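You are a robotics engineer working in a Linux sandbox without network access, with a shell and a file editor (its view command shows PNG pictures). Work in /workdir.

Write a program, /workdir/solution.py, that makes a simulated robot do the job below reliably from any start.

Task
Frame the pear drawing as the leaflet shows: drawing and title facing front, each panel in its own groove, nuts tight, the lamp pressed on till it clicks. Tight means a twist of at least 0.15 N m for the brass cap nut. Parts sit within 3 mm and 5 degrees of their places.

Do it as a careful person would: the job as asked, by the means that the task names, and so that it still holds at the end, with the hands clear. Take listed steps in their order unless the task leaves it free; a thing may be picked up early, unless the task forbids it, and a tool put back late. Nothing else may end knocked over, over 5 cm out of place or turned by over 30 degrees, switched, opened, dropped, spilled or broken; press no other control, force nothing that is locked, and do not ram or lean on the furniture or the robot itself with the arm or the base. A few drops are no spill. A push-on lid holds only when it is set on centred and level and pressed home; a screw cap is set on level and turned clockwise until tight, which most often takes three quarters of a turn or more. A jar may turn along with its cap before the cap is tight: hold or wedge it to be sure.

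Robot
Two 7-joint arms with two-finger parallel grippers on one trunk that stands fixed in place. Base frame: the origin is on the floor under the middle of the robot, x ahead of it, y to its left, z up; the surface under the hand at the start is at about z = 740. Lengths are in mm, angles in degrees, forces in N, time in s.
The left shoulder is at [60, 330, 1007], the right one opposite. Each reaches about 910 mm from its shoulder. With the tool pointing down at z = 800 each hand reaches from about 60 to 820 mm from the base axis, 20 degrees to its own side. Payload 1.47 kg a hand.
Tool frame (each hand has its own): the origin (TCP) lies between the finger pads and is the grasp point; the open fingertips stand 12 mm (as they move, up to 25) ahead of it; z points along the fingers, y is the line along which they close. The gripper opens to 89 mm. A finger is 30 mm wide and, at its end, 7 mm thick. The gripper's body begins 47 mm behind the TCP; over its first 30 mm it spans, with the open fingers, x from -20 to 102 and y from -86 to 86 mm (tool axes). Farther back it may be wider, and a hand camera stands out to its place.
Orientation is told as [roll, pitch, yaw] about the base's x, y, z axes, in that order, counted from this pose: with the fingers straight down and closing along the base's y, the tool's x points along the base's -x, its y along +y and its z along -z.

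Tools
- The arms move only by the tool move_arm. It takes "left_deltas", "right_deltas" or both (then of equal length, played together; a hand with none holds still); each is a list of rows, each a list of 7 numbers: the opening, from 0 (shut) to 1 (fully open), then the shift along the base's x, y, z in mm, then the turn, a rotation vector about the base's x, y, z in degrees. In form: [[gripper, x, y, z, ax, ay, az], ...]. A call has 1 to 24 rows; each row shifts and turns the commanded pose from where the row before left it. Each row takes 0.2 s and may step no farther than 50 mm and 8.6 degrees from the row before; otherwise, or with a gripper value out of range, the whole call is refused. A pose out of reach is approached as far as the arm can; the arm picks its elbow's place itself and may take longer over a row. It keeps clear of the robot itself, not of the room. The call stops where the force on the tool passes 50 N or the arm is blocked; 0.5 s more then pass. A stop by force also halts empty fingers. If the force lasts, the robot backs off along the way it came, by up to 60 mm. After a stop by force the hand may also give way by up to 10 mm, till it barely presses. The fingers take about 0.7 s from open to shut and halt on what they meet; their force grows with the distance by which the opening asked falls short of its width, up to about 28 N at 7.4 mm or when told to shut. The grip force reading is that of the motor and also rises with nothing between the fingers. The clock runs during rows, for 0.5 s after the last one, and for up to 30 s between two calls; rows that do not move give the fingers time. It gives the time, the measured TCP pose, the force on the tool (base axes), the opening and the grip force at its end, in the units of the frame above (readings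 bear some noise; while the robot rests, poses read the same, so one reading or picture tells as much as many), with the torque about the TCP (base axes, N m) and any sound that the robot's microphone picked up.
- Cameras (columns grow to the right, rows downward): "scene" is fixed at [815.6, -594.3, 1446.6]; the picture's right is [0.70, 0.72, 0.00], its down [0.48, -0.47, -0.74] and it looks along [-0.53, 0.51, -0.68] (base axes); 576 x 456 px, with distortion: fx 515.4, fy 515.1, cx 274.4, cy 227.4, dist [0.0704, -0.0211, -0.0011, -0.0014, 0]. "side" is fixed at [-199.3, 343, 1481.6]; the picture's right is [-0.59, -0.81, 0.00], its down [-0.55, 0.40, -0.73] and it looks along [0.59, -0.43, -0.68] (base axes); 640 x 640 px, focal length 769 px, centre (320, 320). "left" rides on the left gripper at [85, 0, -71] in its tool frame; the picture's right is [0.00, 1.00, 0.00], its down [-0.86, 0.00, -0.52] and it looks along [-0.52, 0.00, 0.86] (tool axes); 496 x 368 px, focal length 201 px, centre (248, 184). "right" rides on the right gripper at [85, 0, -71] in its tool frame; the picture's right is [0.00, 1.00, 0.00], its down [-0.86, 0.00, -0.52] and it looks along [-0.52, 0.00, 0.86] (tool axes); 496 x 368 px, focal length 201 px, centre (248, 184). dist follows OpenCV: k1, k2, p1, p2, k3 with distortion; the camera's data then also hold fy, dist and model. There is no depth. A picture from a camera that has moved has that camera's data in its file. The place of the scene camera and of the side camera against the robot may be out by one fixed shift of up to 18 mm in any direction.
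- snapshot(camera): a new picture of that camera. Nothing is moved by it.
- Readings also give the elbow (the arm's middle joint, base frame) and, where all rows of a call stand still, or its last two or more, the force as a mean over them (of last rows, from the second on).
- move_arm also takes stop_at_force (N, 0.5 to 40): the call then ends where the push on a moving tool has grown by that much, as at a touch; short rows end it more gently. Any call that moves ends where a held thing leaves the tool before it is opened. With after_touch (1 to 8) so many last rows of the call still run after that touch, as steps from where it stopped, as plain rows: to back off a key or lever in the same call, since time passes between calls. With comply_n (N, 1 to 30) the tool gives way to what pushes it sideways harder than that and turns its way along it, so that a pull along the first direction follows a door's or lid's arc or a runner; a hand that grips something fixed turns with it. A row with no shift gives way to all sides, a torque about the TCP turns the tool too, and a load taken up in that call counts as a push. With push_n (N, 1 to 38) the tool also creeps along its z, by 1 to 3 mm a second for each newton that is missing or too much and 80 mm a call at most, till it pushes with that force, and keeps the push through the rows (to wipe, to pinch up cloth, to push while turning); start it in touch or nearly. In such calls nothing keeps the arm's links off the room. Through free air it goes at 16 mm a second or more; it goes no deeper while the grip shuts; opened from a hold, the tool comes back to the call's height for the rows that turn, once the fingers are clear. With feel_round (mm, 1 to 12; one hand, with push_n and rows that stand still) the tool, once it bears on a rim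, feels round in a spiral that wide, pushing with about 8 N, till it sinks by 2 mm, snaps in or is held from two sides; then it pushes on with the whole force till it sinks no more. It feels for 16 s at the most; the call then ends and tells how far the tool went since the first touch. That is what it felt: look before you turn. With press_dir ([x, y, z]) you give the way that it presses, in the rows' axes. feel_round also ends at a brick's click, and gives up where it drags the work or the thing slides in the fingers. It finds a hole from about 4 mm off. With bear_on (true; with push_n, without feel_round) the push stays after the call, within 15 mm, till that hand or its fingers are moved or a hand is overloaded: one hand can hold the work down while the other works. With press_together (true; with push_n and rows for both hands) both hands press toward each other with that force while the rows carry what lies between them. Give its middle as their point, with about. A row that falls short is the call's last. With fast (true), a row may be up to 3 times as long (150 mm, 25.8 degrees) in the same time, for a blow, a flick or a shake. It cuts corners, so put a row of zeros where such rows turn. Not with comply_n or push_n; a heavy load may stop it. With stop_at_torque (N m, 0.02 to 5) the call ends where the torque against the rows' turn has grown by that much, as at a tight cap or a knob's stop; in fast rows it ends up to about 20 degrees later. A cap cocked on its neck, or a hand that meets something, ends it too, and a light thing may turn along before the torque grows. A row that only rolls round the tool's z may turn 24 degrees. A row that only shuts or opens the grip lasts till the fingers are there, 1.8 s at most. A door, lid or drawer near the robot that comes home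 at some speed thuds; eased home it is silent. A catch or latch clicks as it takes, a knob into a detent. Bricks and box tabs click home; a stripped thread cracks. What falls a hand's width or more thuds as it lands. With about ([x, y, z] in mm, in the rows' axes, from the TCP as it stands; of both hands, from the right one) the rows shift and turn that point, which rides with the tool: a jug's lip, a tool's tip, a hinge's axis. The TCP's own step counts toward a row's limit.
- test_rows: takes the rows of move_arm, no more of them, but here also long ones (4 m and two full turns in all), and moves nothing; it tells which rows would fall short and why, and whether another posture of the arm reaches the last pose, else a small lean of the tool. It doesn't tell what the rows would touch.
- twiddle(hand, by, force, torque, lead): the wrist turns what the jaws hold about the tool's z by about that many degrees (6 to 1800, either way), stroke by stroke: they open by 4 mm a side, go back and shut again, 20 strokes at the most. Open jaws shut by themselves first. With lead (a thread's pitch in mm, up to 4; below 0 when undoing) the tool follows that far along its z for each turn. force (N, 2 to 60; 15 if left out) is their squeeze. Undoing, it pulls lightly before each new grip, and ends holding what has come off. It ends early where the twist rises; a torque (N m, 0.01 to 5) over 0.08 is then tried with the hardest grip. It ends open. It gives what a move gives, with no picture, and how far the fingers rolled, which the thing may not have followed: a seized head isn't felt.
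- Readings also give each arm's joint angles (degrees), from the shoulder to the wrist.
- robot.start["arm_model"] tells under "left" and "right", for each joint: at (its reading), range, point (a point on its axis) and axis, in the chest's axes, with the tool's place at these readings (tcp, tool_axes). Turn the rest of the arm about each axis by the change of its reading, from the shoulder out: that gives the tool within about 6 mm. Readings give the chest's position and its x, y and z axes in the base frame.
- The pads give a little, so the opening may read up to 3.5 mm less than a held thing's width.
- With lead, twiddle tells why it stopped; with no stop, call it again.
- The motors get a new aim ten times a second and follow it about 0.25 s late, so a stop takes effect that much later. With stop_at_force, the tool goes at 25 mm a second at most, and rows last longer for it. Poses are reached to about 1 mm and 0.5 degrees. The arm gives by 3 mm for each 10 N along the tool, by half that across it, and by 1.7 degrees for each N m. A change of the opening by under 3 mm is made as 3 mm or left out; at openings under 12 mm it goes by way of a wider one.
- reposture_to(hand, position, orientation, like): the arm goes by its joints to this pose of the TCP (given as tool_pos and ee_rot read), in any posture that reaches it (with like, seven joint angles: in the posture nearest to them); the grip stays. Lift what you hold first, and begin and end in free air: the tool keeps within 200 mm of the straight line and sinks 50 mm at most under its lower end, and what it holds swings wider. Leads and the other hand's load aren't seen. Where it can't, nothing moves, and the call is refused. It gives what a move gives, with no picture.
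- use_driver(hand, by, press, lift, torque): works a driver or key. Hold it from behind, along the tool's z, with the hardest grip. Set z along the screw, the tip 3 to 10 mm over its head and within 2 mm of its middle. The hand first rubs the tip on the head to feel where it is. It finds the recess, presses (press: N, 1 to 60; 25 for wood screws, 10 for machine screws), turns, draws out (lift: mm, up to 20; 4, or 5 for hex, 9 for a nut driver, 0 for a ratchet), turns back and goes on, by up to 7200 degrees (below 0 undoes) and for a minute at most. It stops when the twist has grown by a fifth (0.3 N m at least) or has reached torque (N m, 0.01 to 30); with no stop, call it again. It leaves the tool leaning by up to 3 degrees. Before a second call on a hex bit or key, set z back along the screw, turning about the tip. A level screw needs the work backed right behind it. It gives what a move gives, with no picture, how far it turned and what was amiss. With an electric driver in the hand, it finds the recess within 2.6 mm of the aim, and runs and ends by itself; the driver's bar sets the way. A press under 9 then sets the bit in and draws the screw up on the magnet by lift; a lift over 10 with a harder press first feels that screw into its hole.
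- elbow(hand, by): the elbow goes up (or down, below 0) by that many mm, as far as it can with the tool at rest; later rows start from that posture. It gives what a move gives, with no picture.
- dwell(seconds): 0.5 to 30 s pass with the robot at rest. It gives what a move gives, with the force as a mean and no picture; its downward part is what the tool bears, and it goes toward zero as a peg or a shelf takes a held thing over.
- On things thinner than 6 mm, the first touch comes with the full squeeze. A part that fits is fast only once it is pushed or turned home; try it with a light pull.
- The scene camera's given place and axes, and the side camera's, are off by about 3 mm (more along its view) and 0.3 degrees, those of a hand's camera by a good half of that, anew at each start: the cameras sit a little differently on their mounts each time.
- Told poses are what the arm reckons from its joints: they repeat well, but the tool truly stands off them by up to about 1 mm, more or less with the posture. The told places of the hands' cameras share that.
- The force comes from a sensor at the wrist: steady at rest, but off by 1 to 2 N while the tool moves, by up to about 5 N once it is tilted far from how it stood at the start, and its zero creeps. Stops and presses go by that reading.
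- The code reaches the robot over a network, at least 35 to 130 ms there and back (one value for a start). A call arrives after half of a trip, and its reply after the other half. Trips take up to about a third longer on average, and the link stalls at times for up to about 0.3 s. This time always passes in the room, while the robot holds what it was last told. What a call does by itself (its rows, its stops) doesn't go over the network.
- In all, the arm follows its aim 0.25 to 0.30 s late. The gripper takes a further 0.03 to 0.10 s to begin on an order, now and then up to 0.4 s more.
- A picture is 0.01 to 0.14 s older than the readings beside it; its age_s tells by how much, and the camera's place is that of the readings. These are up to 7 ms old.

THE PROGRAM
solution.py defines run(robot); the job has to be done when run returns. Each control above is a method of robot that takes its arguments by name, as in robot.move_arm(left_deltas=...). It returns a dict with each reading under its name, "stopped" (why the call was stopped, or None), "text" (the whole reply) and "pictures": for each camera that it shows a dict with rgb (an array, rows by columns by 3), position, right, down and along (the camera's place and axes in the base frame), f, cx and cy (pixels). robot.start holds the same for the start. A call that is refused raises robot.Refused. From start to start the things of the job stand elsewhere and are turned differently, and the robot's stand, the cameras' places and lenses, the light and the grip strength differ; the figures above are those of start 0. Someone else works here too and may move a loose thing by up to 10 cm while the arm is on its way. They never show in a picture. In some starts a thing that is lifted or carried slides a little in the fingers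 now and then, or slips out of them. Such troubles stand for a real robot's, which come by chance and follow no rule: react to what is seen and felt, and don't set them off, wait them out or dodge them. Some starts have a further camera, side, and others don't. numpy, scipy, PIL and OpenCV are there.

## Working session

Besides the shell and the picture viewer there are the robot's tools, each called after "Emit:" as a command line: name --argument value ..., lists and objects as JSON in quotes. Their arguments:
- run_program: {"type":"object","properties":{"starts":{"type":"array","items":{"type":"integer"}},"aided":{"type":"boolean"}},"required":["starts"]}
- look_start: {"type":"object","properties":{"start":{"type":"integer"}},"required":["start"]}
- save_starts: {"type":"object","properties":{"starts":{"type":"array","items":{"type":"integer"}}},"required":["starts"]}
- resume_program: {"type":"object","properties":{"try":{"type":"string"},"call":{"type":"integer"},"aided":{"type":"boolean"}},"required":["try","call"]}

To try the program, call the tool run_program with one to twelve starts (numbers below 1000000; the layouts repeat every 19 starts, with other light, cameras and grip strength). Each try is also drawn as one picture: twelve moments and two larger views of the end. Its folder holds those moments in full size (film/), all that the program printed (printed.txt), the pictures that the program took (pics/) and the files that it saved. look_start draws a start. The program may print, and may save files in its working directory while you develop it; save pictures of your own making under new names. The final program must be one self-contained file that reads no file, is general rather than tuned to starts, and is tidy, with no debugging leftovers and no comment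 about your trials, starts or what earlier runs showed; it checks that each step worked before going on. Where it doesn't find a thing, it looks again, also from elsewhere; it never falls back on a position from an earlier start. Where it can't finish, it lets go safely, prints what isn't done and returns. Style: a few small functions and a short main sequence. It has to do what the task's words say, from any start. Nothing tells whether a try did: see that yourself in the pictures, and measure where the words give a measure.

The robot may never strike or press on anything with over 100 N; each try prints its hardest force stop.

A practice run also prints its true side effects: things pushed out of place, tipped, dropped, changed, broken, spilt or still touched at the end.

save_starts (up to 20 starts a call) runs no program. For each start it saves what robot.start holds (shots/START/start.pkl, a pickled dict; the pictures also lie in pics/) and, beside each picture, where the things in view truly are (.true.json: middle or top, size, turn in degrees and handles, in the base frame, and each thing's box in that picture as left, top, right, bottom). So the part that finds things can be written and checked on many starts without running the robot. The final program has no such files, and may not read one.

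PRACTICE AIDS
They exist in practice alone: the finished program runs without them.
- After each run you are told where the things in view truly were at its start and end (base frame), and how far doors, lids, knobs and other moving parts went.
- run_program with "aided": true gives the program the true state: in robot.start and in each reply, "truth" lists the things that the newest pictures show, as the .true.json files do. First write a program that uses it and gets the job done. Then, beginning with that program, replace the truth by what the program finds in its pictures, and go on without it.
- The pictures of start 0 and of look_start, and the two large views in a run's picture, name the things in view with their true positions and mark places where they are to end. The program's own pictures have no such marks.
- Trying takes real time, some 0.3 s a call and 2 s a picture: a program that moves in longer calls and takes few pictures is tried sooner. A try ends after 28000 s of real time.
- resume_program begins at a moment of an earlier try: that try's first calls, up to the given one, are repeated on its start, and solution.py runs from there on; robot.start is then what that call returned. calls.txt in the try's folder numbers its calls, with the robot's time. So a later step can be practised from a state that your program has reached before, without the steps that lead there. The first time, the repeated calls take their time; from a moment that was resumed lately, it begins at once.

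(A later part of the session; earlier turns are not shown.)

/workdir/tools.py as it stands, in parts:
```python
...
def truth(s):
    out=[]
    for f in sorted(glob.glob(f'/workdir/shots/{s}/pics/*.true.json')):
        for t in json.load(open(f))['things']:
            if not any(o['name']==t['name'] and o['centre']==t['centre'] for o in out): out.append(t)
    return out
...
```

```bash
cd /workdir; cat src/d_arm.py src/e_hand.py
```

```text
# ---------------------------------------------------------------- arms

def tool_pose(reply, side):
    turn = Rotation.from_euler("xyz", reply[side + "_ee_rot"], degrees=True).as_matrix()
    return pose(reply[side + "_tool_pos"], turn @ np.diag([-1.0, 1, -1]))


class Arm:
    """One arm's kinematics; works on whole batches of postures (n x 7)."""

    def __init__(self, start, side):
        model = start["arm_model"][side]
        chest = pose(start["chest position"], np.transpose(start["chest axes"]))
        self.at, self.range = np.array(model["at"]), np.array(model["range"])
        self.points, self.axes = apply(chest, model["point"]), unit(np.array(model["axis"]) @ chest[:3, :3].T)
        self.cross = np.cross(np.eye(3), self.axes[:, None])
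        self.tool = chest @ pose(model["tcp"], Rotation.from_matrix(np.transpose(model["tool_axes"])).as_matrix())
        self.shoulder = self.points[1]
        self.column = pose(self.shoulder) @ box(110, 110, (-300, 70))
        bones = [(self.points[1], self.points[3], self.axes[3], 110, 130), (self.points[3], self.points[5], self.axes[3], 110, 150),
                 (self.points[5], self.points[6] - 97 * self.tool[:3, 2], self.axes[5], 100, 140),
                 (self.points[6] - 97 * self.tool[:3, 2], self.points[6] - 45 * self.tool[:3, 2], self.axes[5], 90, 90)]
        self.bones = np.array([aimed(a, b - a, y) @ box(deep, wide, (-45, norm(b - a) + 45))
                               for a, b, y, deep, wide in bones])

    def links(self, q):
        """How each link has moved since the start."""
        a = np.radians(q - self.at)[..., None, None]
        links = np.tile(np.eye(4), (len(q), 7, 1, 1))
        links[..., :3, :3] += np.sin(a) * self.cross + (1 - np.cos(a)) * (self.cross @ self.cross)
        links[..., :3, 3] = self.points - (links[..., :3, :3] @ self.points[..., None])[..., 0]
        for j in range(1, 7):
            links[:, j] = links[:, j - 1] @ links[:, j]
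        return links

    def tools(self, q):
        return self.links(q)[:, 6] @ self.tool

    def boxes(self, q):
        """Upper arm, forearm and the two parts of the wrist."""
        return self.links(q)[:, [2, 4, 5, 5]] @ self.bones

    def slack(self, q):
        """How far the joints are from their ends, and the elbow from stretched."""
        return np.minimum(np.minimum(q - self.range[:, 0], self.range[:, 1] - q).min(-1), (q[..., 3] - 20) / 2)

    def solve(self, targets, q, rounds=4, swing=None):
        """The postures nearest to q that put the tool at the targets, and by how much they miss.

        With swing, the upper arm's roll is drawn toward that angle as well."""
        q = np.array(np.broadcast_to(q, (len(targets), 7)), float)
        for left in range(rounds, -1, -1):
            links = self.links(q)
            T = links[:, 6] @ self.tool
            shift, turn = gap(T, targets)
            error = np.c_[shift, 300 * np.radians(turn)]
            if not left:
                return q, norm(error)
            axes = (links[..., :3, :3] @ self.axes[..., None])[..., 0]
            points = (links[..., :3, :3] @ self.points[..., None])[..., 0] + links[..., :3, 3]
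            J = np.concatenate([np.cross(axes, T[:, None, :3, 3] - points), 300 * axes], 2)
            drift = np.zeros_like(q)
            if swing is not None and left > 3:
                drift[:, 2] = np.radians(np.clip(swing - q[:, 2], -25, 25))
            error = error * np.minimum(1, 150 / (norm(error)[:, None] + 1e-9)) - (drift[:, None] @ J)[:, 0]
            step = J @ np.linalg.solve(J.transpose(0, 2, 1) @ J + 100 * np.eye(6), error[..., None])
            q += np.degrees(step[..., 0] + drift)

    def postures(self, targets, swing=0):
        """Elbow-up postures for the targets, and by how much they miss."""
        q = np.tile([0, 0, 0, 110, 0, 70, 0.0], (len(targets), 1))
        ahead = self.tools(q[:1])[0, :2, 3] - self.shoulder[:2]
        wrist = (targets[:, :3, 3] - 200 * targets[:, :3, 2] - self.shoulder)[:, :2]
        q[:, 0] = np.degrees(np.angle((wrist @ (1, 1j)) / (ahead @ (1, 1j)))) * self.axes[0, 2]
        R = self.tools(q)[:, :3, :3].transpose(0, 2, 1) @ targets[:, :3, :3]
        roll = np.degrees(np.arctan2(R[:, 1, 0] - R[:, 0, 1], R[:, 0, 0] + R[:, 1, 1]))
        q[:, 6] = roll * np.sign(self.axes[6] @ self.tool[:3, 2])
        q, miss = self.solve(targets, q, 16, swing)
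        q[:, ::2] = (q[:, ::2] + 180) % 360 - 180
        return q, miss

    def track(self, paths, q):
        """The postures in which the controller follows each path (n x m poses) from q, and the worst miss."""
        postures, misses = [], []
        for targets in np.swapaxes(paths, 0, 1):
            q, miss = self.solve(targets, q)
            postures.append(q)
            misses.append(miss)
        return np.stack(postures, 1), np.max(misses, 0)


# ---------------------------------------------------------------- hands

ROOM = 25  # the distance that a travelling hand likes to keep


class Hand:
    """One arm with its gripper and camera, and what it holds."""

    def __init__(self, robot, side, scene):
        self.robot, self.side, self.scene = robot, side, scene
        self.arm, self.other = Arm(robot.start, side), None
        self.mount, self.opening = pose(), FULL_OPENING
        self.load = self.hold = None  # the thing in the fingers, and its pose in the tool's frame
        self.read(robot.start)

    def read(self, reply):
        self.pose, self.width = tool_pose(reply, self.side), reply[self.side + "_grip_width"]
        self.q, self.force = np.array(reply[self.side + "_joint angles"]), np.array(reply[self.side + "_contact_force"])
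        if self.load:
            self.load.pose = self.pose @ self.hold

    def call(self, control, **arguments):
        reply = getattr(self.robot, control)(**arguments)
        self.read(reply)
        if self.load and self.width < 1:
            name, self.load.pose, self.load = self.load.name, None, None
            raise Trouble(f"the {name} slipped out of the fingers")
        return reply

    def move(self, poses, step=30, **options):
        """Goes through the poses on straight lines; only a touch that was asked for may stop it."""
        rows = []
        for A, B in zip([self.pose] + list(poses), poses):
            shift, turn = gap(A, B)
            turn *= len(poses) > 1 or norm(turn) > 0.35
            n = int(max(norm(shift) / step, norm(turn) / 8.5)) + 1
            rows += [[self.opening / FULL_OPENING] + np.r_[shift / n, turn / n].round(3).tolist()] * n
        for k in range(0, len(rows), 24):
            reply = self.call("move_arm", **{self.side + "_deltas": rows[k:k + 24]}, **options)
            if reply["stopped"] and "row's line" in reply["stopped"]:
                break
            if reply["stopped"] or any("out of reach" in key for key in reply):
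                raise Trouble(f"the {self.side} hand didn't get through: {reply['stopped'] or 'out of reach'}")
        return reply

    def grip(self, opening):
        self.opening = float(np.clip(opening, 0, FULL_OPENING))
        self.call("move_arm", **{self.side + "_deltas": [[self.opening / FULL_OPENING] + [0] * 6]})

    def snap(self):
        picture = self.robot.snapshot(camera=self.side)["pictures"][self.side]
        return View(picture, self, np.vstack([grown(self.pose @ gripper_boxes(self.width), 1.5), self.other.body()]))

    def carried(self):
        """The boxes that move with the tool, in its frame."""
        return np.vstack([hand_boxes(self.width)] + ([self.hold @ self.load.shape.boxes] if self.load else []))

    def body(self):
        return np.vstack([self.pose @ hand_boxes(self.width), self.arm.boxes(self.q[None])[0], [self.arm.column]])

    def obstacles(self, but=()):
        return np.vstack([self.scene.boxes([self.load, *but]), [self.arm.column, self.other.arm.column]])

    def clearance(self, q, carried, obstacles):
        """For each posture, how free it is of the obstacles (mm) and of the joints' ends (4 for a degree)."""
        flat = q.reshape(-1, 7)
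        sets = np.concatenate([self.arm.tools(flat)[:, None] @ carried, self.arm.boxes(flat)[:, 1:]], 1)
        return np.minimum(separation(sets, obstacles, ROOM), 4 * self.arm.slack(flat)).reshape(q.shape[:-1])

    def postures(self, paths, carried, obstacles):
        """For each path (n x m poses): the best posture to begin it in, and the least clearance on the way."""
        best, starts = np.full(len(paths), -99.0), np.zeros((len(paths), 7))
        for swing in (0, 40, -40):
            k = np.flatnonzero(best < 3)
            if len(k):
                q, miss = self.arm.track(paths[k], self.arm.postures(paths[k, 0], swing)[0])
                free = np.where(miss < 1, self.clearance(q, carried, obstacles).min(1), -99)
                better = free > best[k]
                best[k[better]], starts[k[better]] = free[better], q[better, 0]
        return starts, best

    def route(self, goal, q_goal, obstacles):
        """Postures to pass on straight joint lines to the goal, or None."""
        ends, carried = np.array([self.pose, goal]), self.carried()
        q_ends = np.array([self.arm.solve(ends[:1], self.q)[0][0], q_goal])
        free_ends = self.clearance(q_ends, carried, obstacles)
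        inward = unit((self.arm.shoulder - ends[:, :3, 3]) * (1, 1, 0))
        top = ends[:, 2, 3].max()
        lifts = [(0, 0), (50, 50)] + [top + up - ends[:, 2, 3] for up in (0, 50, 100, 160, 230, 300)]
        vias = [pose(lift[k] * Z + back * inward[k]) @ ends[k] for lift in lifts for back in (0, 110) for k in (0, 1)]
        vias = self.arm.solve(np.array(vias), np.tile(q_ends, (len(vias) // 2, 1)), 8)[0].reshape(-1, 2, 7)
        at = np.r_[np.linspace(0, 1, 10), np.linspace(1, 2, 24), np.linspace(2, 3, 10)]
        blend, random = np.maximum(0, 1 - np.abs(at[:, None] - range(4))), np.random.default_rng(0)
        for tries_left in range(14, -1, -1):
            routes = np.array([[q_ends[0], *pair, q_ends[1]] for pair in vias])
            q = blend @ routes
            free, tips = self.clearance(q, carried, obstacles), self.arm.tools(q.reshape(-1, 7))[:, :3, 3]
            ramp = (free_ends + 0.25 * norm(tips[:, None] - ends[:, :3, 3])).min(1).reshape(free.shape)
            lack = np.maximum(0, np.minimum(ROOM, ramp) - free)
            k = np.argmin(norm(np.diff(routes, axis=1)).sum(1) + 10 * lack.max(1) + lack.sum(1))
            if lack[k].max() < 6 or not tries_left and free[k].min() > min(6, *free_ends) - 2:
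                return routes[k]
            vias = vias[k] + random.normal(size=(24, 2, 7)) * np.linspace(0, 16, 24)[:, None, None]
        return None

    def travel(self, goal, q_goal=None, then=()):
        """Goes to the goal clear of everything, in a posture from which it can go on through then."""
        onward = np.array([[goal, *then]])
        if q_goal is None:
            q_goal = self.postures(onward, self.carried(), self.obstacles())[0][0]
        reached = self.arm.track(onward, q_goal)[0][0]
        if self.clearance(reached, self.carried(), self.other.body()).min() < ROOM:
            self.other.park()
        obstacles = np.vstack([self.obstacles(), grown(self.other.body(), 10)])
        route = self.route(goal, q_goal, obstacles)
        if route is None:
            if not self.other.park():
                raise Trouble(f"the {self.side} hand finds no way")
            return self.travel(goal, q_goal, then)
        path = self.rows(route)
        q, miss = self.arm.track(np.array([[*path, *then]]), route[0])
        arm_free = self.clearance(q[0], NO_BOXES, obstacles).min()
        if miss[0] < 2 and arm_free > min(15, self.clearance(np.r_[route, reached], NO_BOXES, obstacles).min()) - 3:
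            return self.move(path)
        for T, q in zip(self.arm.tools(route[1:]), route[1:]):
            if np.abs(q - self.q).max() > 3:
                turn = Rotation.from_matrix(T[:3, :3] @ np.diag([-1.0, 1, -1])).as_euler("xyz", degrees=True)
                self.call("reposture_to", hand=self.side, position=T[:3, 3].tolist(), orientation=turn.tolist(), like=q.tolist())
        return self.move([goal])

    def rows(self, route):
        """The tool's poses along a route, a row apart."""
        fine = np.vstack([np.linspace(a, b, 60) for a, b in zip(route, route[1:])])
        tools = self.arm.tools(fine)
        shift, turn = gap(tools[:-1], tools[1:])
        clock = np.r_[0, np.cumsum(np.max([norm(shift) / 28, norm(turn) / 8, np.abs(np.diff(fine, axis=0)).max(1) / 9], 0))]
        ticks = np.linspace(0, clock[-1], int(clock[-1]) + 2)[1:]
        return self.arm.tools(np.transpose([np.interp(ticks, clock, joint) for joint in fine.T]))

    def park(self):
        """Goes out of the other hand's way; tells whether it had to move."""
        outward = np.sign(self.arm.shoulder[1])
        rest = aimed(self.arm.shoulder + (250, 110 * outward, 130), -Z, -outward * X)
        if norm(gap(self.pose, rest)[0]) < 20:
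            return False
        self.travel(rest)
        return True


def look(hands, target, eyes):
    """A picture of the target from one of the eyes, the earlier the better; None where no hand gets there."""
    options = []
    for hand in hands:
        cameras = [aimed(eye, target - eye, (np.cos(a), np.sin(a), 0.01)) @ pose(turn=(-8, 0, 0))
                   for eye in eyes for a in np.radians(np.arange(0, 360, 30))]
        tools, rank = cameras @ inv(CAMERA), np.repeat(range(len(eyes)), 12)
        tools, rank = tools[tools[:, 2, 2] < -0.2], rank[tools[:, 2, 2] < -0.2]
        obstacles = np.vstack([hand.obstacles()] + ([hand.other.body()] if hand.other.load else []))
        q, free = hand.postures(tools[:, None], hand.carried(), obstacles)
        cost = norm(q - hand.q) + 2 * np.abs(q[:, 2]) + 40 * rank + 8 * (ROOM - free)
        options += [(cost[k], hand, tools[k], q[k]) for k in np.flatnonzero(free > 12)]
    if not options:
        return None
    _, hand, goal, q = min(options, key=lambda option: option[0])
    hand.travel(goal, q)
    return hand.snap()
```

```bash
cd /workdir; cat src/f_scene.py; cat dev.py; cat build.py; cat tmp/collect.py; cat last.sh both.sh; cat tools.py
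```

```text
# ---------------------------------------------------------------- finding things

def find_board(views):
    """The board's rough pose: where a rectangle of the mat's size is greenest."""
    best = (0.35, None)
    grid = np.moveaxis(np.mgrid[-450:451:5, -700:701:5, 0:1], 0, -1)[:, :, 0]
    for yaw in range(-20, 21, 2):
        centre = pose((500, 0, 746), yaw * Z)
        points = apply(centre, grid)
        green = np.max([view.inside(view.project(points)) * view.sample(view.tints[..., GREEN], points) for view in views], 0)
        score = cv2.blur(green, (161, 61))
        k = np.unravel_index(score.argmax(), score.shape)
        if score[k] > best[0]:
            best = score[k], centre @ pose(grid[k] - MAT.middle * (1, 1, 0))
    return best[1]


def calibrate(board, views):
    """The board's exact pose; how the cameras sit on the hands is found along with it."""
    whole = Shape([*PLINTH.blocks, *MAT.blocks, *HOLDERS.blocks[1:]], spacing=4)
    return fit([(whole, board, (10, 10, 0.05, 0.01, 0.01, 2), board)], views, NO_BOXES, (6, 4, 3, 2, 1.5), mounts=True)[0]


def find_leaflet(board, evidence):
    """The leaflet's pose on the table."""
    sheet = apply(LEAFLET.blocks[0], np.mgrid[0:1, -0.95:1:0.19, -0.95:1:0.19].reshape(3, -1).T)
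    beside = apply(LEAFLET.blocks[0], [(0, y, z) for y in (-1.08, 1.08) for z in np.arange(-0.9, 0.3, 0.1)]
                   + [(0, y, -1.1) for y in np.arange(-0.9, 1, 0.1)])
    best, middle = None, board @ pose((280, 0, -6))
    for step in (40, 13, 4):
        poses = np.array([middle @ pose((step * x, step * y, 0), step / 4 * yaw * Z)
                          for x in range(-3, 4) for y in range(-7, 8) for yaw in range(-3, 4)])
        votes = [evidence(apply(poses, points), PAPER).mean(1) for points in (sheet, beside)]
        middle = poses[np.argmax(votes[0] - 0.5 * votes[1])]
    return fit_one(LEAFLET, middle, (5, 5, 0.1, 0.01, 0.01, 2), evidence.views)


def rack_order(views, slots, names):
    """Which of the named panels stands in which slot: each but the pane has a colour of its own."""
    looks = []
    for k, T in enumerate(slots):
        border = apply(T, [(0, y, 139) for y in range(-90, 91, 10)])
        others = np.vstack([NO_BOXES] + [S @ PANEL.boxes for S in slots[:k] + slots[k + 1:]])
        facing = [view for view in views if abs(unit(view.eye - border[9]) @ T[:3, 0]) > 0.2]
        seen = np.vstack([np.zeros(6)] + [view.sample(view.tints, border[view.shows(border, others)]) for view in facing]).mean(0)
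        looks.append(dict(zip(PANELS, (seen[BROWN], seen[PAPER], seen[BLUE], 0))))
    return max(itertools.permutations(names), key=lambda order: sum(look[name] for look, name in zip(looks, order)))


class Scene:
    """What is known of the things on the table."""

    def __init__(self):
        self.board, self.known = None, False
        self.plinth, self.holders = Thing("plinth", PLINTH), Thing("holders", HOLDERS)
        self.leaflet = Thing("leaflet", LEAFLET)
        self.parts = [Thing(name, shape) for name, shape in PARTS]

    def loose(self):
        return [part for part in self.parts if not part.seat and part.pose is not None]

    def fixed(self):
        return [self.plinth, self.holders] + [part for part in self.parts if part.seat]

    def others(self, *but):
        """The boxes of all things but these."""
        return boxes_of(thing for thing in self.fixed() + self.loose() + [self.leaflet] if thing not in but)

    def boxes(self, *but):
        """All that an arm has to keep clear of; before a survey that is all the space low over the table."""
        unknown = NO_BOXES if self.known else [box((170, 1200), 2000, (700, 1020))]
        if self.board is None:
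            return np.array(unknown)
        return np.vstack([unknown, self.board @ np.vstack([[TABLE], MAT.boxes, WALLS]), self.others(*but)])

    def floor(self, point):
        """The height of the mat or the table under a point."""
        on_mat = within([apply(inv(self.board), point) * (1, 1, 0) - Z], MAT.boxes)[0]
        return self.board[2, 3] - 6 * (not on_mat)

    def find(self, views):
        """Finds the leaflet and the parts that aren't in their seats; those that don't show are left without a pose."""
        self.plinth.pose = self.holders.pose = self.board = calibrate(self.board, views)
        for thing in self.loose() + [self.leaflet]:
            thing.pose = None
        self.find_panels(views)
        self.leaflet.pose = find_leaflet(self.board, Evidence(views, self.fixed() + self.loose()))
        evidence, floor = Evidence(views, self.fixed() + self.loose() + [self.leaflet]), self.board[2, 3] - 6
        wanted = [part for part in self.parts if part.pose is None and part.name not in PANELS]
        for part in [part for part in wanted if part.name in HOMES]:
            merit, T = best_fit(part.shape, [self.board @ HOMES[part.name]], evidence, floor, self.others(self.holders), (2, 1.5))
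            if merit > 0.5:
                part.pose = self.board @ HOMES[part.name]
                evidence.explain(part)
        grid = apply(self.board, np.mgrid[-240:330:6, -560:560:6, 0:130:6].reshape(3, -1).T)
        for colour in (WALNUT, BRASS):
            points = grid[evidence(grid, colour) > 0.3]
            while shapes := {part.shape: part for part in wanted if part.pose is None and part.shape.colours[0] == colour}:
                options = [(*hunt(shape, evidence, points, floor, self.others()), part) for shape, part in shapes.items()]
                merit, T, part = max(options, key=lambda option: option[0] + option[2].shape.size.max() / 600)
                if merit < 0.75:
                    break
                part.pose = self.settled(part.shape, T, views)
                evidence.explain(part)
        self.known = True

    def find_panels(self, views):
        """Finds the panels in the rack."""
        wanted = {part.name: part for part in self.parts if part.name in PANELS and not part.seat}
        slots = [self.board @ pose((x, 285, 4)) for x in RACK_SLOTS]
        if len(wanted) == len(slots):
            self.rack = dict(zip(rack_order(views, slots, PANELS), slots))
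        jobs = [(PANEL, self.rack[name], (1, 2, 0.3, 0.1, 2, 0.5), self.rack[name]) for name in wanted]
        for part, T in zip(wanted.values(), fit(jobs, views, self.others(), (4, 3, 2, 1.5)) if jobs else ()):
            part.pose = T

    def settled(self, shape, T, views):
        """The pose put right where the thing plainly stands on the mat or the table."""
        level = pose(T[:3, 3] * (1, 1, 0) + self.floor(T[:3, 3]) * Z) @ aimed((0, 0, 0), Z, T[:3, 1])
        if shape in (NUT, LAMP) and T[2, 2] > 0.97 and abs(T[2, 3] - level[2, 3]) < 8:
            return fit_one(shape, level, (3, 3, 1e-3, 1e-3, 1e-3, 3), views, self.others(), (3, 2, 1.5))
        return T
import sys,glob,pickle,time
sys.path.insert(0,'/workdir')
for _f in sorted(glob.glob('/workdir/src/*.py')): exec(compile(open(_f).read(),_f,'exec'))
from tools import load,montage,truth,lastrun
np.set_printoptions(precision=2,suppress=True,linewidth=200)
def tool(p,yaw=0,pitch=0,roll=0): return pose(p,Rotation.from_euler('xyz',[roll,pitch,yaw],degrees=True).as_matrix()@np.diag([-1.,1,-1]))
class FakeHand:
    def __init__(s,side='right'): s.mount=pose();s.side=side
def survey_views(s):
    f=sorted(glob.glob(f'/workdir/runs/*_start{s}/survey.pk'))[-1]
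    hs={k:FakeHand(k) for k in('left','right')}
    return [View(p,hs[k],rb) for p,k,rb in load(f)]
COLS=[(255,255,0),(255,0,255),(0,255,255),(0,0,255),(255,100,0),(255,255,255),(0,255,0),(0,128,255)]
def overlay(v,items,s=2,blockers=NO_BOXES,crop=None):
    im=cv2.resize(np.clip(v.image[...,::-1],0,255).astype(np.uint8),None,fx=s,fy=s,interpolation=cv2.INTER_CUBIC)
    for k,t in enumerate(items):
        sh,T=(t.shape,t.pose) if isinstance(t,Thing) else t
        if T is None: continue
        for x,y in (v.edges(sh,T,blockers)[1]+.5)*s-.5: cv2.circle(im,(int(x+.5),int(y+.5)),0 if s<3 else 1,COLS[k%8],-1)
    return im if crop is None else im[int(crop[1]*s):int(crop[3]*s),int(crop[0]*s):int(crop[2]*s)]
def vortho(v,o,u,w,ur,wr,s=1,grid=100):
    a=np.arange(ur[0],ur[1],1/s);b=np.arange(wr[0],wr[1],1/s)
    P=np.array(o)+a[None,:,None]*np.array(u)+b[:,None,None]*np.array(w)
    q=v.project(P).astype(np.float32)
    im=np.clip(cv2.remap(v.image[...,::-1].copy(),q[...,0],q[...,1],cv2.INTER_CUBIC),0,255).astype(np.uint8)
    for t in np.arange(np.ceil(ur[0]/grid)*grid,ur[1],grid):
        x=int((t-ur[0])*s); cv2.putText(im,str(int(t)),(x-8,12),0,.35,(255,255,0))
        for k in np.arange(np.ceil(wr[0]/grid)*grid,wr[1],grid): cv2.circle(im,(x,int((k-wr[0])*s)),1,(255,255,0),-1)
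    for t in np.arange(np.ceil(wr[0]/grid)*grid,wr[1],grid): cv2.putText(im,str(int(t)),(2,int((t-wr[0])*s)+4),0,.35,(255,255,0))
    return im
def pr(T): return None if T is None else np.r_[T[:3,3],gap(pose(),T)[1]].round(1).tolist()
def plinth_at(s): return np.array([t['centre'][:2] for t in truth(s%19) if 'plinth' in t['name']][0]+[746])
def start_of(s): return load(f'/workdir/shots/{s%19}/start.pkl')
def calib(s):
    vs=survey_views(s);return vs,calibrate(find_board(vs[:2]),vs)
ALL=[0,1,2,3,4,5,6,7,8,9,10,11,12,14,15,16,17,18]
def pfit(build,p,views,sigma=None,blockers=NO_BOXES,reaches=(4,3,2,1.5,1.5)):
    """build(p)->lines (n,2,3) in base frame, and boxes that hide"""
    p=np.array(p,float);p0=p.copy();sigma=np.ones(len(p))*5 if sigma is None else np.array(sigma,float)
    for reach in reaches:
        L,Bx=build(p);L=np.array(L);n=np.maximum(1,norm(L[:,1]-L[:,0])//2).astype(int)
        k=np.repeat(np.arange(len(L)),n);sh=np.concatenate([(np.arange(m)+1)/(m+1) for m in n])[:,None]
        pts=lambda q:(lambda M:M[k,0]*(1-sh)+M[k,1]*sh)(np.array(build(q)[0]))
        P=pts(p);J=np.stack([(pts(p+.01*e)-P)/.01 for e in np.eye(len(p))],-1);al=unit(L[k,1]-L[k,0]);F=[]
        for v in views:
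            ok=v.shows(P,np.vstack([blockers,grown(np.array(Bx).reshape(-1,4,4),-.15)]))
            px=v.project(P[ok]);nm=unit(v.project(P[ok]+al[ok])-px)[:,::-1]*(1,-1)
            F.append((np.einsum('ni,nij->nj',v.pull(P[ok],nm),J[ok]),*v.steps(px,nm,reach)))
        p+=robust_step(*map(np.concatenate,zip(*F)),reach,sigma,p-p0)
    return p
def boxes_lines(bs): return [e for b in bs for e in box_edges(b)]
def scene_of(s,fresh=False):
    import os
    f=f'/workdir/tmp/scene{s}.pk';sc=Scene()
    if fresh or not os.path.exists(f):
        vs=survey_views(s);sc.board=find_board(vs[:2]);sc.find(vs)
        pickle.dump((sc.board,sc.leaflet.pose,[p.pose for p in sc.parts]),open(f,'wb'))
    B,sc.leaflet.pose,P=load(f);sc.board=sc.plinth.pose=sc.holders.pose=B;sc.known=True
    for p,T in zip(sc.parts,P): p.pose=T
    return sc
TN={'short rail':'short','long rail':'long','lamp':'picture lamp','nut':'nut','post':'post'}
def terr(t,s):
    if t.pose is None: return None
    c=apply(t.pose,(t.shape.corners.min(0)+t.shape.corners.max(0))/2)
    C=apply(t.pose,t.shape.corners);c2=(C.min(0)+C.max(0))/2
    tr=[x for x in truth(s%19) if TN.get(t.name,t.name) in x['name']]
    return round(float(min([min(norm(c-x['centre']),norm(c2-x['centre'])) for x in tr])),1)
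import glob,sys
src=''.join(open(f).read() for f in sorted(glob.glob('/workdir/src/*.py')))
if len(sys.argv)>1: src+='\n'+open(sys.argv[1]).read()
open('/workdir/solution.py','w').write(src)
import pickle,time
def log(*a):
    with open('log.txt','a') as f: print(*a,file=f)
_vi=View.__init__
def _init(s,picture,hand,rb): _vi(s,picture,hand,rb);s.raw=(picture,hand.side,rb)
View.__init__=_init
_call=Hand.call
def _c(s,control,**a):
    r=_call(s,control,**a);log(s.side[0],control,r['clock'],s.pose[:3,3].round(),s.q.round());return r
Hand.call=_c
def run(robot):
    scene=Scene();hands=[Hand(robot,k,scene) for k in('left','right')]
    hands[0].other,hands[1].other=hands[1],hands[0]
    for h in hands: h.move([pose(max(0,1080-h.pose[2,3])*Z)@h.pose])
    views=[look([h],np.array([500,y*.5,746]),[np.array([420,y,1270])]) for h,y in zip(hands,(260,-260))]
    board=find_board(views);log(board[:3].round(2).tolist())
    views+=survey(hands,board)
    pickle.dump([v.raw for v in views],open('survey.pk','wb'))
#!/bin/bash
d=$(ls -d /workdir/runs/* | tail -1); cat $d/log.txt | cut -c1-${1:-260}
export OMP_NUM_THREADS=1 OPENBLAS_NUM_THREADS=1
python $1 0 1 2 3 4 5 6 7 8 > tmp/o1 2>&1 & python $1 9 10 11 12 14 15 16 17 18 > tmp/o2 2>&1; wait; cat tmp/o1 tmp/o2
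import json,pickle,glob,numpy as np,cv2,os
def truth(s):
    out=[]
    for f in sorted(glob.glob(f'/workdir/shots/{s}/pics/*.true.json')):
        for t in json.load(open(f))['things']:
            if not any(o['name']==t['name'] and o['centre']==t['centre'] for o in out): out.append(t)
    return out
def montage(files,out,cols,scale=1):
    ims=[cv2.imread(f) if isinstance(f,str) else f for f in files]
    ims=[cv2.resize(i,None,fx=scale,fy=scale,interpolation=cv2.INTER_CUBIC if scale>1 else cv2.INTER_AREA) for i in ims]
    h=max(i.shape[0] for i in ims);w=max(i.shape[1] for i in ims)
    rows=(len(ims)+cols-1)//cols
    M=np.zeros((rows*h,cols*w,3),np.uint8)
    for k,i in enumerate(ims):
        M[k//cols*h:k//cols*h+i.shape[0],k%cols*w:k%cols*w+i.shape[1]]=i
    cv2.imwrite(out,M)
def load(f): return pickle.load(open(f,'rb'))
def proj(c,P):
    d=np.asarray(P,float)-c['position']; z=d@c['along']
    return np.stack([c['cx']+c['f']*(d@c['right'])/z,c['cy']+c['f']*(d@c['down'])/z],-1)
def ortho(c,o,u,v,ur,vr,s=5,grid=10,gamma=1):
    """picture resampled on the plane o+a*u+b*v; s px per mm"""
    a=np.arange(ur[0],ur[1],1/s);b=np.arange(vr[0],vr[1],1/s)
    P=np.array(o)+a[None,:,None]*np.array(u)+b[:,None,None]*np.array(v)
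    q=(proj(c,P)-0.5).astype(np.float32)
    im=cv2.remap(c['rgb'][...,::-1].copy(),q[...,0],q[...,1],cv2.INTER_CUBIC)
    im=(255*(im/255.)**gamma).astype(np.uint8)
    for t in np.arange(np.ceil(ur[0]/grid)*grid,ur[1],grid):
        x=int((t-ur[0])*s); cv2.line(im,(x,0),(x,8),(255,255,0)); cv2.putText(im,str(int(t)),(x-8,20),0,.35,(255,255,0))
        for w in np.arange(np.ceil(vr[0]/grid)*grid,vr[1],grid): im[int((w-vr[0])*s),x]=(255,255,0)
    for t in np.arange(np.ceil(vr[0]/grid)*grid,vr[1],grid):
        y=int((t-vr[0])*s); cv2.line(im,(0,y),(8,y),(255,255,0)); cv2.putText(im,str(int(t)),(10,y+4),0,.35,(255,255,0))
    return im
def lastrun(): return sorted(glob.glob('/workdir/runs/*'))[-1]+'/'
def show(names,cols=4,scale=1,d=None):
    d=d or lastrun()
    montage([cv2.resize(im,(480,480*im.shape[0]//im.shape[1])) for im in [load(d+x+'.pkl')['rgb'][...,::-1].copy() for x in names.split()]],'/workdir/tmp/m1.png',cols,scale)
```

```bash
cd /workdir; cat exp.py | head -120; ls runs | tail -30; ls tmp | head -100
```

```text
# dev experiment helpers
import pickle,time
exec(open('/workdir/src/a_geom.py').read())
DOWN=np.diag([-1.,1,-1])
def tool(p,yaw=0,pitch=0,roll=0): return pose(p,Rotation.from_euler('xyz',[roll,pitch,yaw],degrees=True).as_matrix()@DOWN)
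LOG=[]
def log(*a):
    with open('log.txt','a') as f: print(*a,file=f)
class H:
    def __init__(s,robot,side):
        s.r=robot;s.side=side;s.take(robot.start);s.aim=s.T.copy();s.g=min(1,s.w/88.7) if robot.start[side+'_finger_force']<8 else 0
    def take(s,o):
        k=s.side;s.o=o;r=o[k+'_ee_rot'];s.T=tool(o[k+'_tool_pos'],r[2],r[1],r[0]);s.q=o[k+'_joint angles'];s.w=o[k+'_grip_width'];s.F=np.array(o[k+'_contact_force'])
        if o['stopped'] or any('out of reach' in a for a in o): s.aim=s.T.copy()
    def say(s,tag):
        o=s.o;k=s.side
        log(k[0],tag,'aim',s.aim[:3,3].round(1).tolist(),'at',o[k+'_tool_pos'],o[k+'_ee_rot'],'F',o[k+'_contact_force'],'M',o[k+'_moment'],'w',s.w,o[k+'_finger_force'],o['stopped'] or '',{a:o[a] for a in o if not a.startswith(('left_','right_','left j','right j','chest','text','stopped','pict','clock','truth','stops'))})
    def path(s,Ts,step=40,tag='',hold=0,**kw):
        rows=[];s.aim=s.T.copy();A=s.aim
        for B in Ts:
            d,w=gap(A,B);w=w*(norm(w)>.35);d=d*(norm(d)>.01);n=int(max(1,np.ceil(norm(d)/step),np.ceil(norm(w)/8)))
            rows+=[[float(v) for v in (s.g,*(d/n),*(w/n))]]*n;A=B
        rows+=[[float(s.g),0,0,0,0,0,0]]*hold
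        for i in range(0,len(rows),24):
            q0=s.q;T0=s.aim.copy()
            for r in rows[i:i+24]: s.aim=pose(s.aim[:3,3]+r[1:4],pose(turn=r[4:])[:3,:3]@s.aim[:3,:3])
            T1=s.aim.copy();o=s.r.move_arm(**{s.side+'_deltas':rows[i:i+24]},**kw);s.take(o)
            if o['stopped'] and "row's line" in o['stopped']:
                u=unit(T1[:3,3]-T0[:3,3]);s.aim=shifted(T0,u*((s.T[:3,3]-T0[:3,3])@u));o['stopped']='TOUCH '+o['stopped'][11:17]
            if not kw: LOG.append((s.side,q0,T0,rows[i:i+24],s.q));pickle.dump(LOG,open('moves.pk','wb'))
            if o['stopped']: break
        if tag or o['stopped'] or any('reach' in a for a in o): s.say(tag)
        return o
    def to(s,T,**kw): return s.path([T],**kw)
    def by(s,d,**kw): return s.path([shifted(s.aim,d)],**kw)
    def over(s,T,z,**kw):
        return s.path([shifted(s.aim,(0,0,max(0,z-s.aim[2,3]))),shifted(T,(0,0,max(0,z-T[2,3]))),T],**kw)
    def grip(s,w,tag=''): s.g=min(1,w/88.7);return s.path([s.aim],tag=tag)
    def snap(s,name,cam=None):
        cam=cam or s.side;p=s.r.snapshot(camera=cam)['pictures'][cam];p['tcp']=s.T;p['w']=s.w
        pickle.dump(p,open(name+'.pkl','wb'));return p
    def look(s,name,t,d,yaw,pitch=0,z=0):
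        T=tool((0,0,0),yaw,pitch);T[:3,3]=np.array(t)-T[:3,:3]@(d*np.array([-.515,0,.857])+[85,0,-71]);s.over(T,z,hold=1);return s.snap(name)
def insert(h,T,top,depth,offs,force=8,tag=''):
    """T: tool pose at first touch; hop through offsets till it sinks"""
    for d in offs:
        h.to(shifted(T,(d[0],d[1],top+3)));h.by((0,0,-3))
        h.by((0,0,-top-depth),step=2.5,stop_at_force=force,tag=f'{tag} try {d}')
        if h.T[2,3]<T[2,3]-min(4,depth-1.5): return True
        h.to(shifted(h.aim,(0,0,T[2,3]+top+3-h.aim[2,3])))
    raise SystemExit
def press(h,f,tag=''):
    h.by((0,0,-20),step=2.5,stop_at_force=f,tag=tag+' press')
009_start16
010_start16
011_start16
012_start16
013_start16
014_start16
015_start16
016_start16
017_start16
018_start16
019_start15
020_start0
020_start18
021_start1
021_start2
021_start3
021_start4
021_start5
021_start6
021_start7
021_start8
021_start9
022_start10
022_start11
022_start12
022_start13
022_start14
022_start15
022_start16
022_start17
collect.py
det0.pk
det1.pk
det10.pk
det11.pk
det12.pk
det14.pk
det15.pk
det16.pk
det17.pk
det18.pk
det2.pk
det3.pk
det4.pk
det5.pk
det6.pk
det7.pk
det8.pk
det9.pk
g1.py
g2.py
gt0.pk
gt1.pk
gt10.pk
gt11.pk
gt12.pk
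gt14.pk
gt15.pk
gt16.pk
gt17.pk
gt18.pk
gt2.pk
gt3.pk
gt4.pk
gt5.pk
gt6.pk
gt7.pk
gt8.pk
gt9.pk
h1.py
m0.npy
m1.png
m2.png
o1
o2
scene0.pk
scene1.pk
scene10.pk
scene11.pk
scene12.pk
scene14.pk
scene15.pk
scene16.pk
scene17.pk
scene18.pk
scene2.pk
scene3.pk
scene4.pk
scene5.pk
scene6.pk
scene7.pk
scene8.pk
scene9.pk
src_old
t1.py
t2.py
t3.py
t4.py
t5.py
t6.py
t7.py
t8.py
vis0.py
```

View /workdir/start0/pics/000_scene.png

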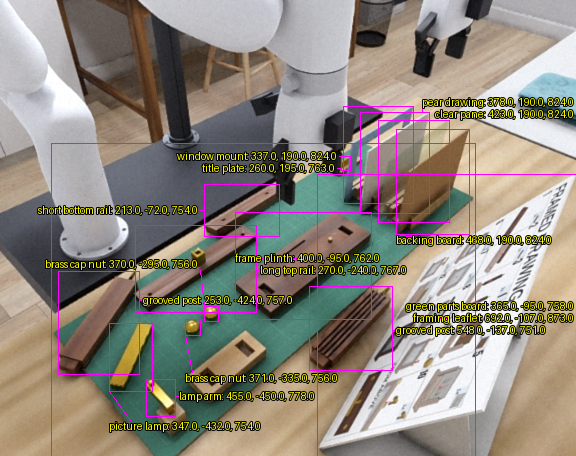

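```bash
cd /workdir; grep -n "def survey" -A22 solution.py; python -c "
from tools import *
for t in truth(0): print(t)
" | cut -c1-330
```

```text
672:def survey(hands, board):
673-    """Pictures of the whole board from all round."""
674-    spots = [(-200, 330), (-200, -30), (-200, -470), (-30, -250), (130, -470), (130, -130), (130, 130), (0, 420)]
675-    views = []
676-    for x, y in spots:
677-        target = apply(board, (0.4 * x, 0.75 * y - 10, 0))
678-        eyes = [apply(board, (x - back, y, 410 + up)) for back in (0, 50, 100, 150) for up in (0, 40)]
679-        views.append(look(hands, target, eyes))
680-    return [view for view in views if view]
681-
682-import pickle,time
683-def log(*a):
684-    with open('log.txt','a') as f: print(*a,file=f)
685-_vi=View.__init__
686-def _init(s,picture,hand,rb): _vi(s,picture,hand,rb);s.raw=(picture,hand.side,rb)
687-View.__init__=_init
688-_call=Hand.call
689-def _c(s,control,**a):
690-    r=_call(s,control,**a);log(s.side[0],control,r['clock'],s.pose[:3,3].round(),s.q.round());return r
691-Hand.call=_c
692-def run(robot):
693-    scene=Scene();hands=[Hand(robot,k,scene) for k in('left','right')]
694-    hands[0].other,hands[1].other=hands[1],hands[0]
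{'name': 'short bottom rail', 'centre': [213.0, -72.0, 754.0], 'size': [189.0, 40.0, 16.0], 'yaw': -90.0, 'tilt': 17, 'foot_top_z': [740.0, 767.0]}
{'name': 'grooved post', 'centre': [253.0, -424.0, 757.0], 'size': [22.0, 40.0, 206.0], 'yaw': 179.0, 'tilt': 90, 'foot_top_z': [746.0, 768.0]}
{'name': 'grooved post', 'centre': [548.0, -137.0, 751.0], 'size': [22.0, 40.0, 206.0], 'yaw': -164.0, 'tilt': 90, 'foot_top_z': [740.0, 762.0], 'box': [42, 167, 141, 192]}
{'name': 'clear pane', 'centre': [423.0, 190.0, 824.0], 'size': [200.0, 3.0, 148.0], 'yaw': -90.0, 'tilt': 1, 'foot_top_z': [750.0, 898.0], 'box': [162, 120, 328, 150]}
{'name': 'window mount', 'centre': [337.0, 190.0, 824.0], 'size': [200.0, 3.0, 148.0], 'yaw': -90.0, 'tilt': 2, 'foot_top_z': [750.0, 898.0], 'box': [143, 63, 345, 71]}
{'name': 'pear drawing', 'centre': [378.0, 190.0, 824.0], 'size': [200.0, 3.0, 148.0], 'yaw': -90.0, 'tilt': 1, 'foot_top_z': [750.0, 898.0], 'box': [152, 93, 337, 111]}
{'name': 'backing board', 'centre': [468.0, 190.0, 824.0], 'size': [200.0, 3.0, 148.0], 'yaw': -90.0, 'tilt': 1, 'foot_top_z': [750.0, 898.0], 'box': [169, 144, 321, 182]}
{'name': 'long top rail', 'centre': [270.0, -240.0, 767.0], 'size': [248.0, 40.0, 42.0], 'yaw': -90.0, 'tilt': 0, 'foot_top_z': [746.0, 788.0], 'box': [0, 0, 41, 29]}
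{'name': 'lamp arm', 'centre': [455.0, -450.0, 778.0], 'size': [12.0, 51.0, 57.0], 'yaw': -90.0, 'tilt': 1, 'foot_top_z': [749.0, 807.0]}
{'name': 'title plate', 'centre': [260.0, 195.0, 763.0], 'size': [60.0, 3.0, 26.0], 'yaw': -90.0, 'tilt': 0, 'foot_top_z': [750.0, 776.0], 'box': [227, 0, 271, 3]}
{'name': 'brass cap nut', 'centre': [370.0, -295.0, 756.0], 'size': [24.0, 23.0, 20.0], 'yaw': -90.0, 'tilt': 0, 'foot_top_z': [746.0, 766.0]}
{'name': 'brass cap nut', 'centre': [371.0, -335.0, 756.0], 'size': [24.0, 23.0, 20.0], 'yaw': 113.0, 'tilt': 0, 'foot_top_z': [746.0, 766.0]}
{'name': 'picture lamp', 'centre': [347.0, -432.0, 754.0], 'size': [110.0, 22.0, 16.0], 'yaw': -56.0, 'tilt': 0, 'foot_top_z': [746.0, 762.0]}
{'name': 'frame plinth', 'centre': [400.0, -95.0, 762.0], 'size': [270.0, 90.0, 32.0], 'yaw': -90.0, 'tilt': 0, 'foot_top_z': [746.0, 778.0], 'box': [0, 78, 166, 134]}
{'name': 'green parts board', 'centre': [365.0, -95.0, 758.0], 'size': [800.0, 300.0, 36.0], 'yaw': -90.0, 'tilt': 0, 'foot_top_z': [740.0, 776.0], 'box': [0, 0, 326, 164]}
{'name': 'framing leaflet', 'centre': [692.0, -107.0, 873.0], 'size': [420.0, 193.0, 265.0], 'yaw': -78.0, 'tilt': 0, 'foot_top_z': [740.0, 1005.0], 'box': [0, 182, 220, 365]}
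```

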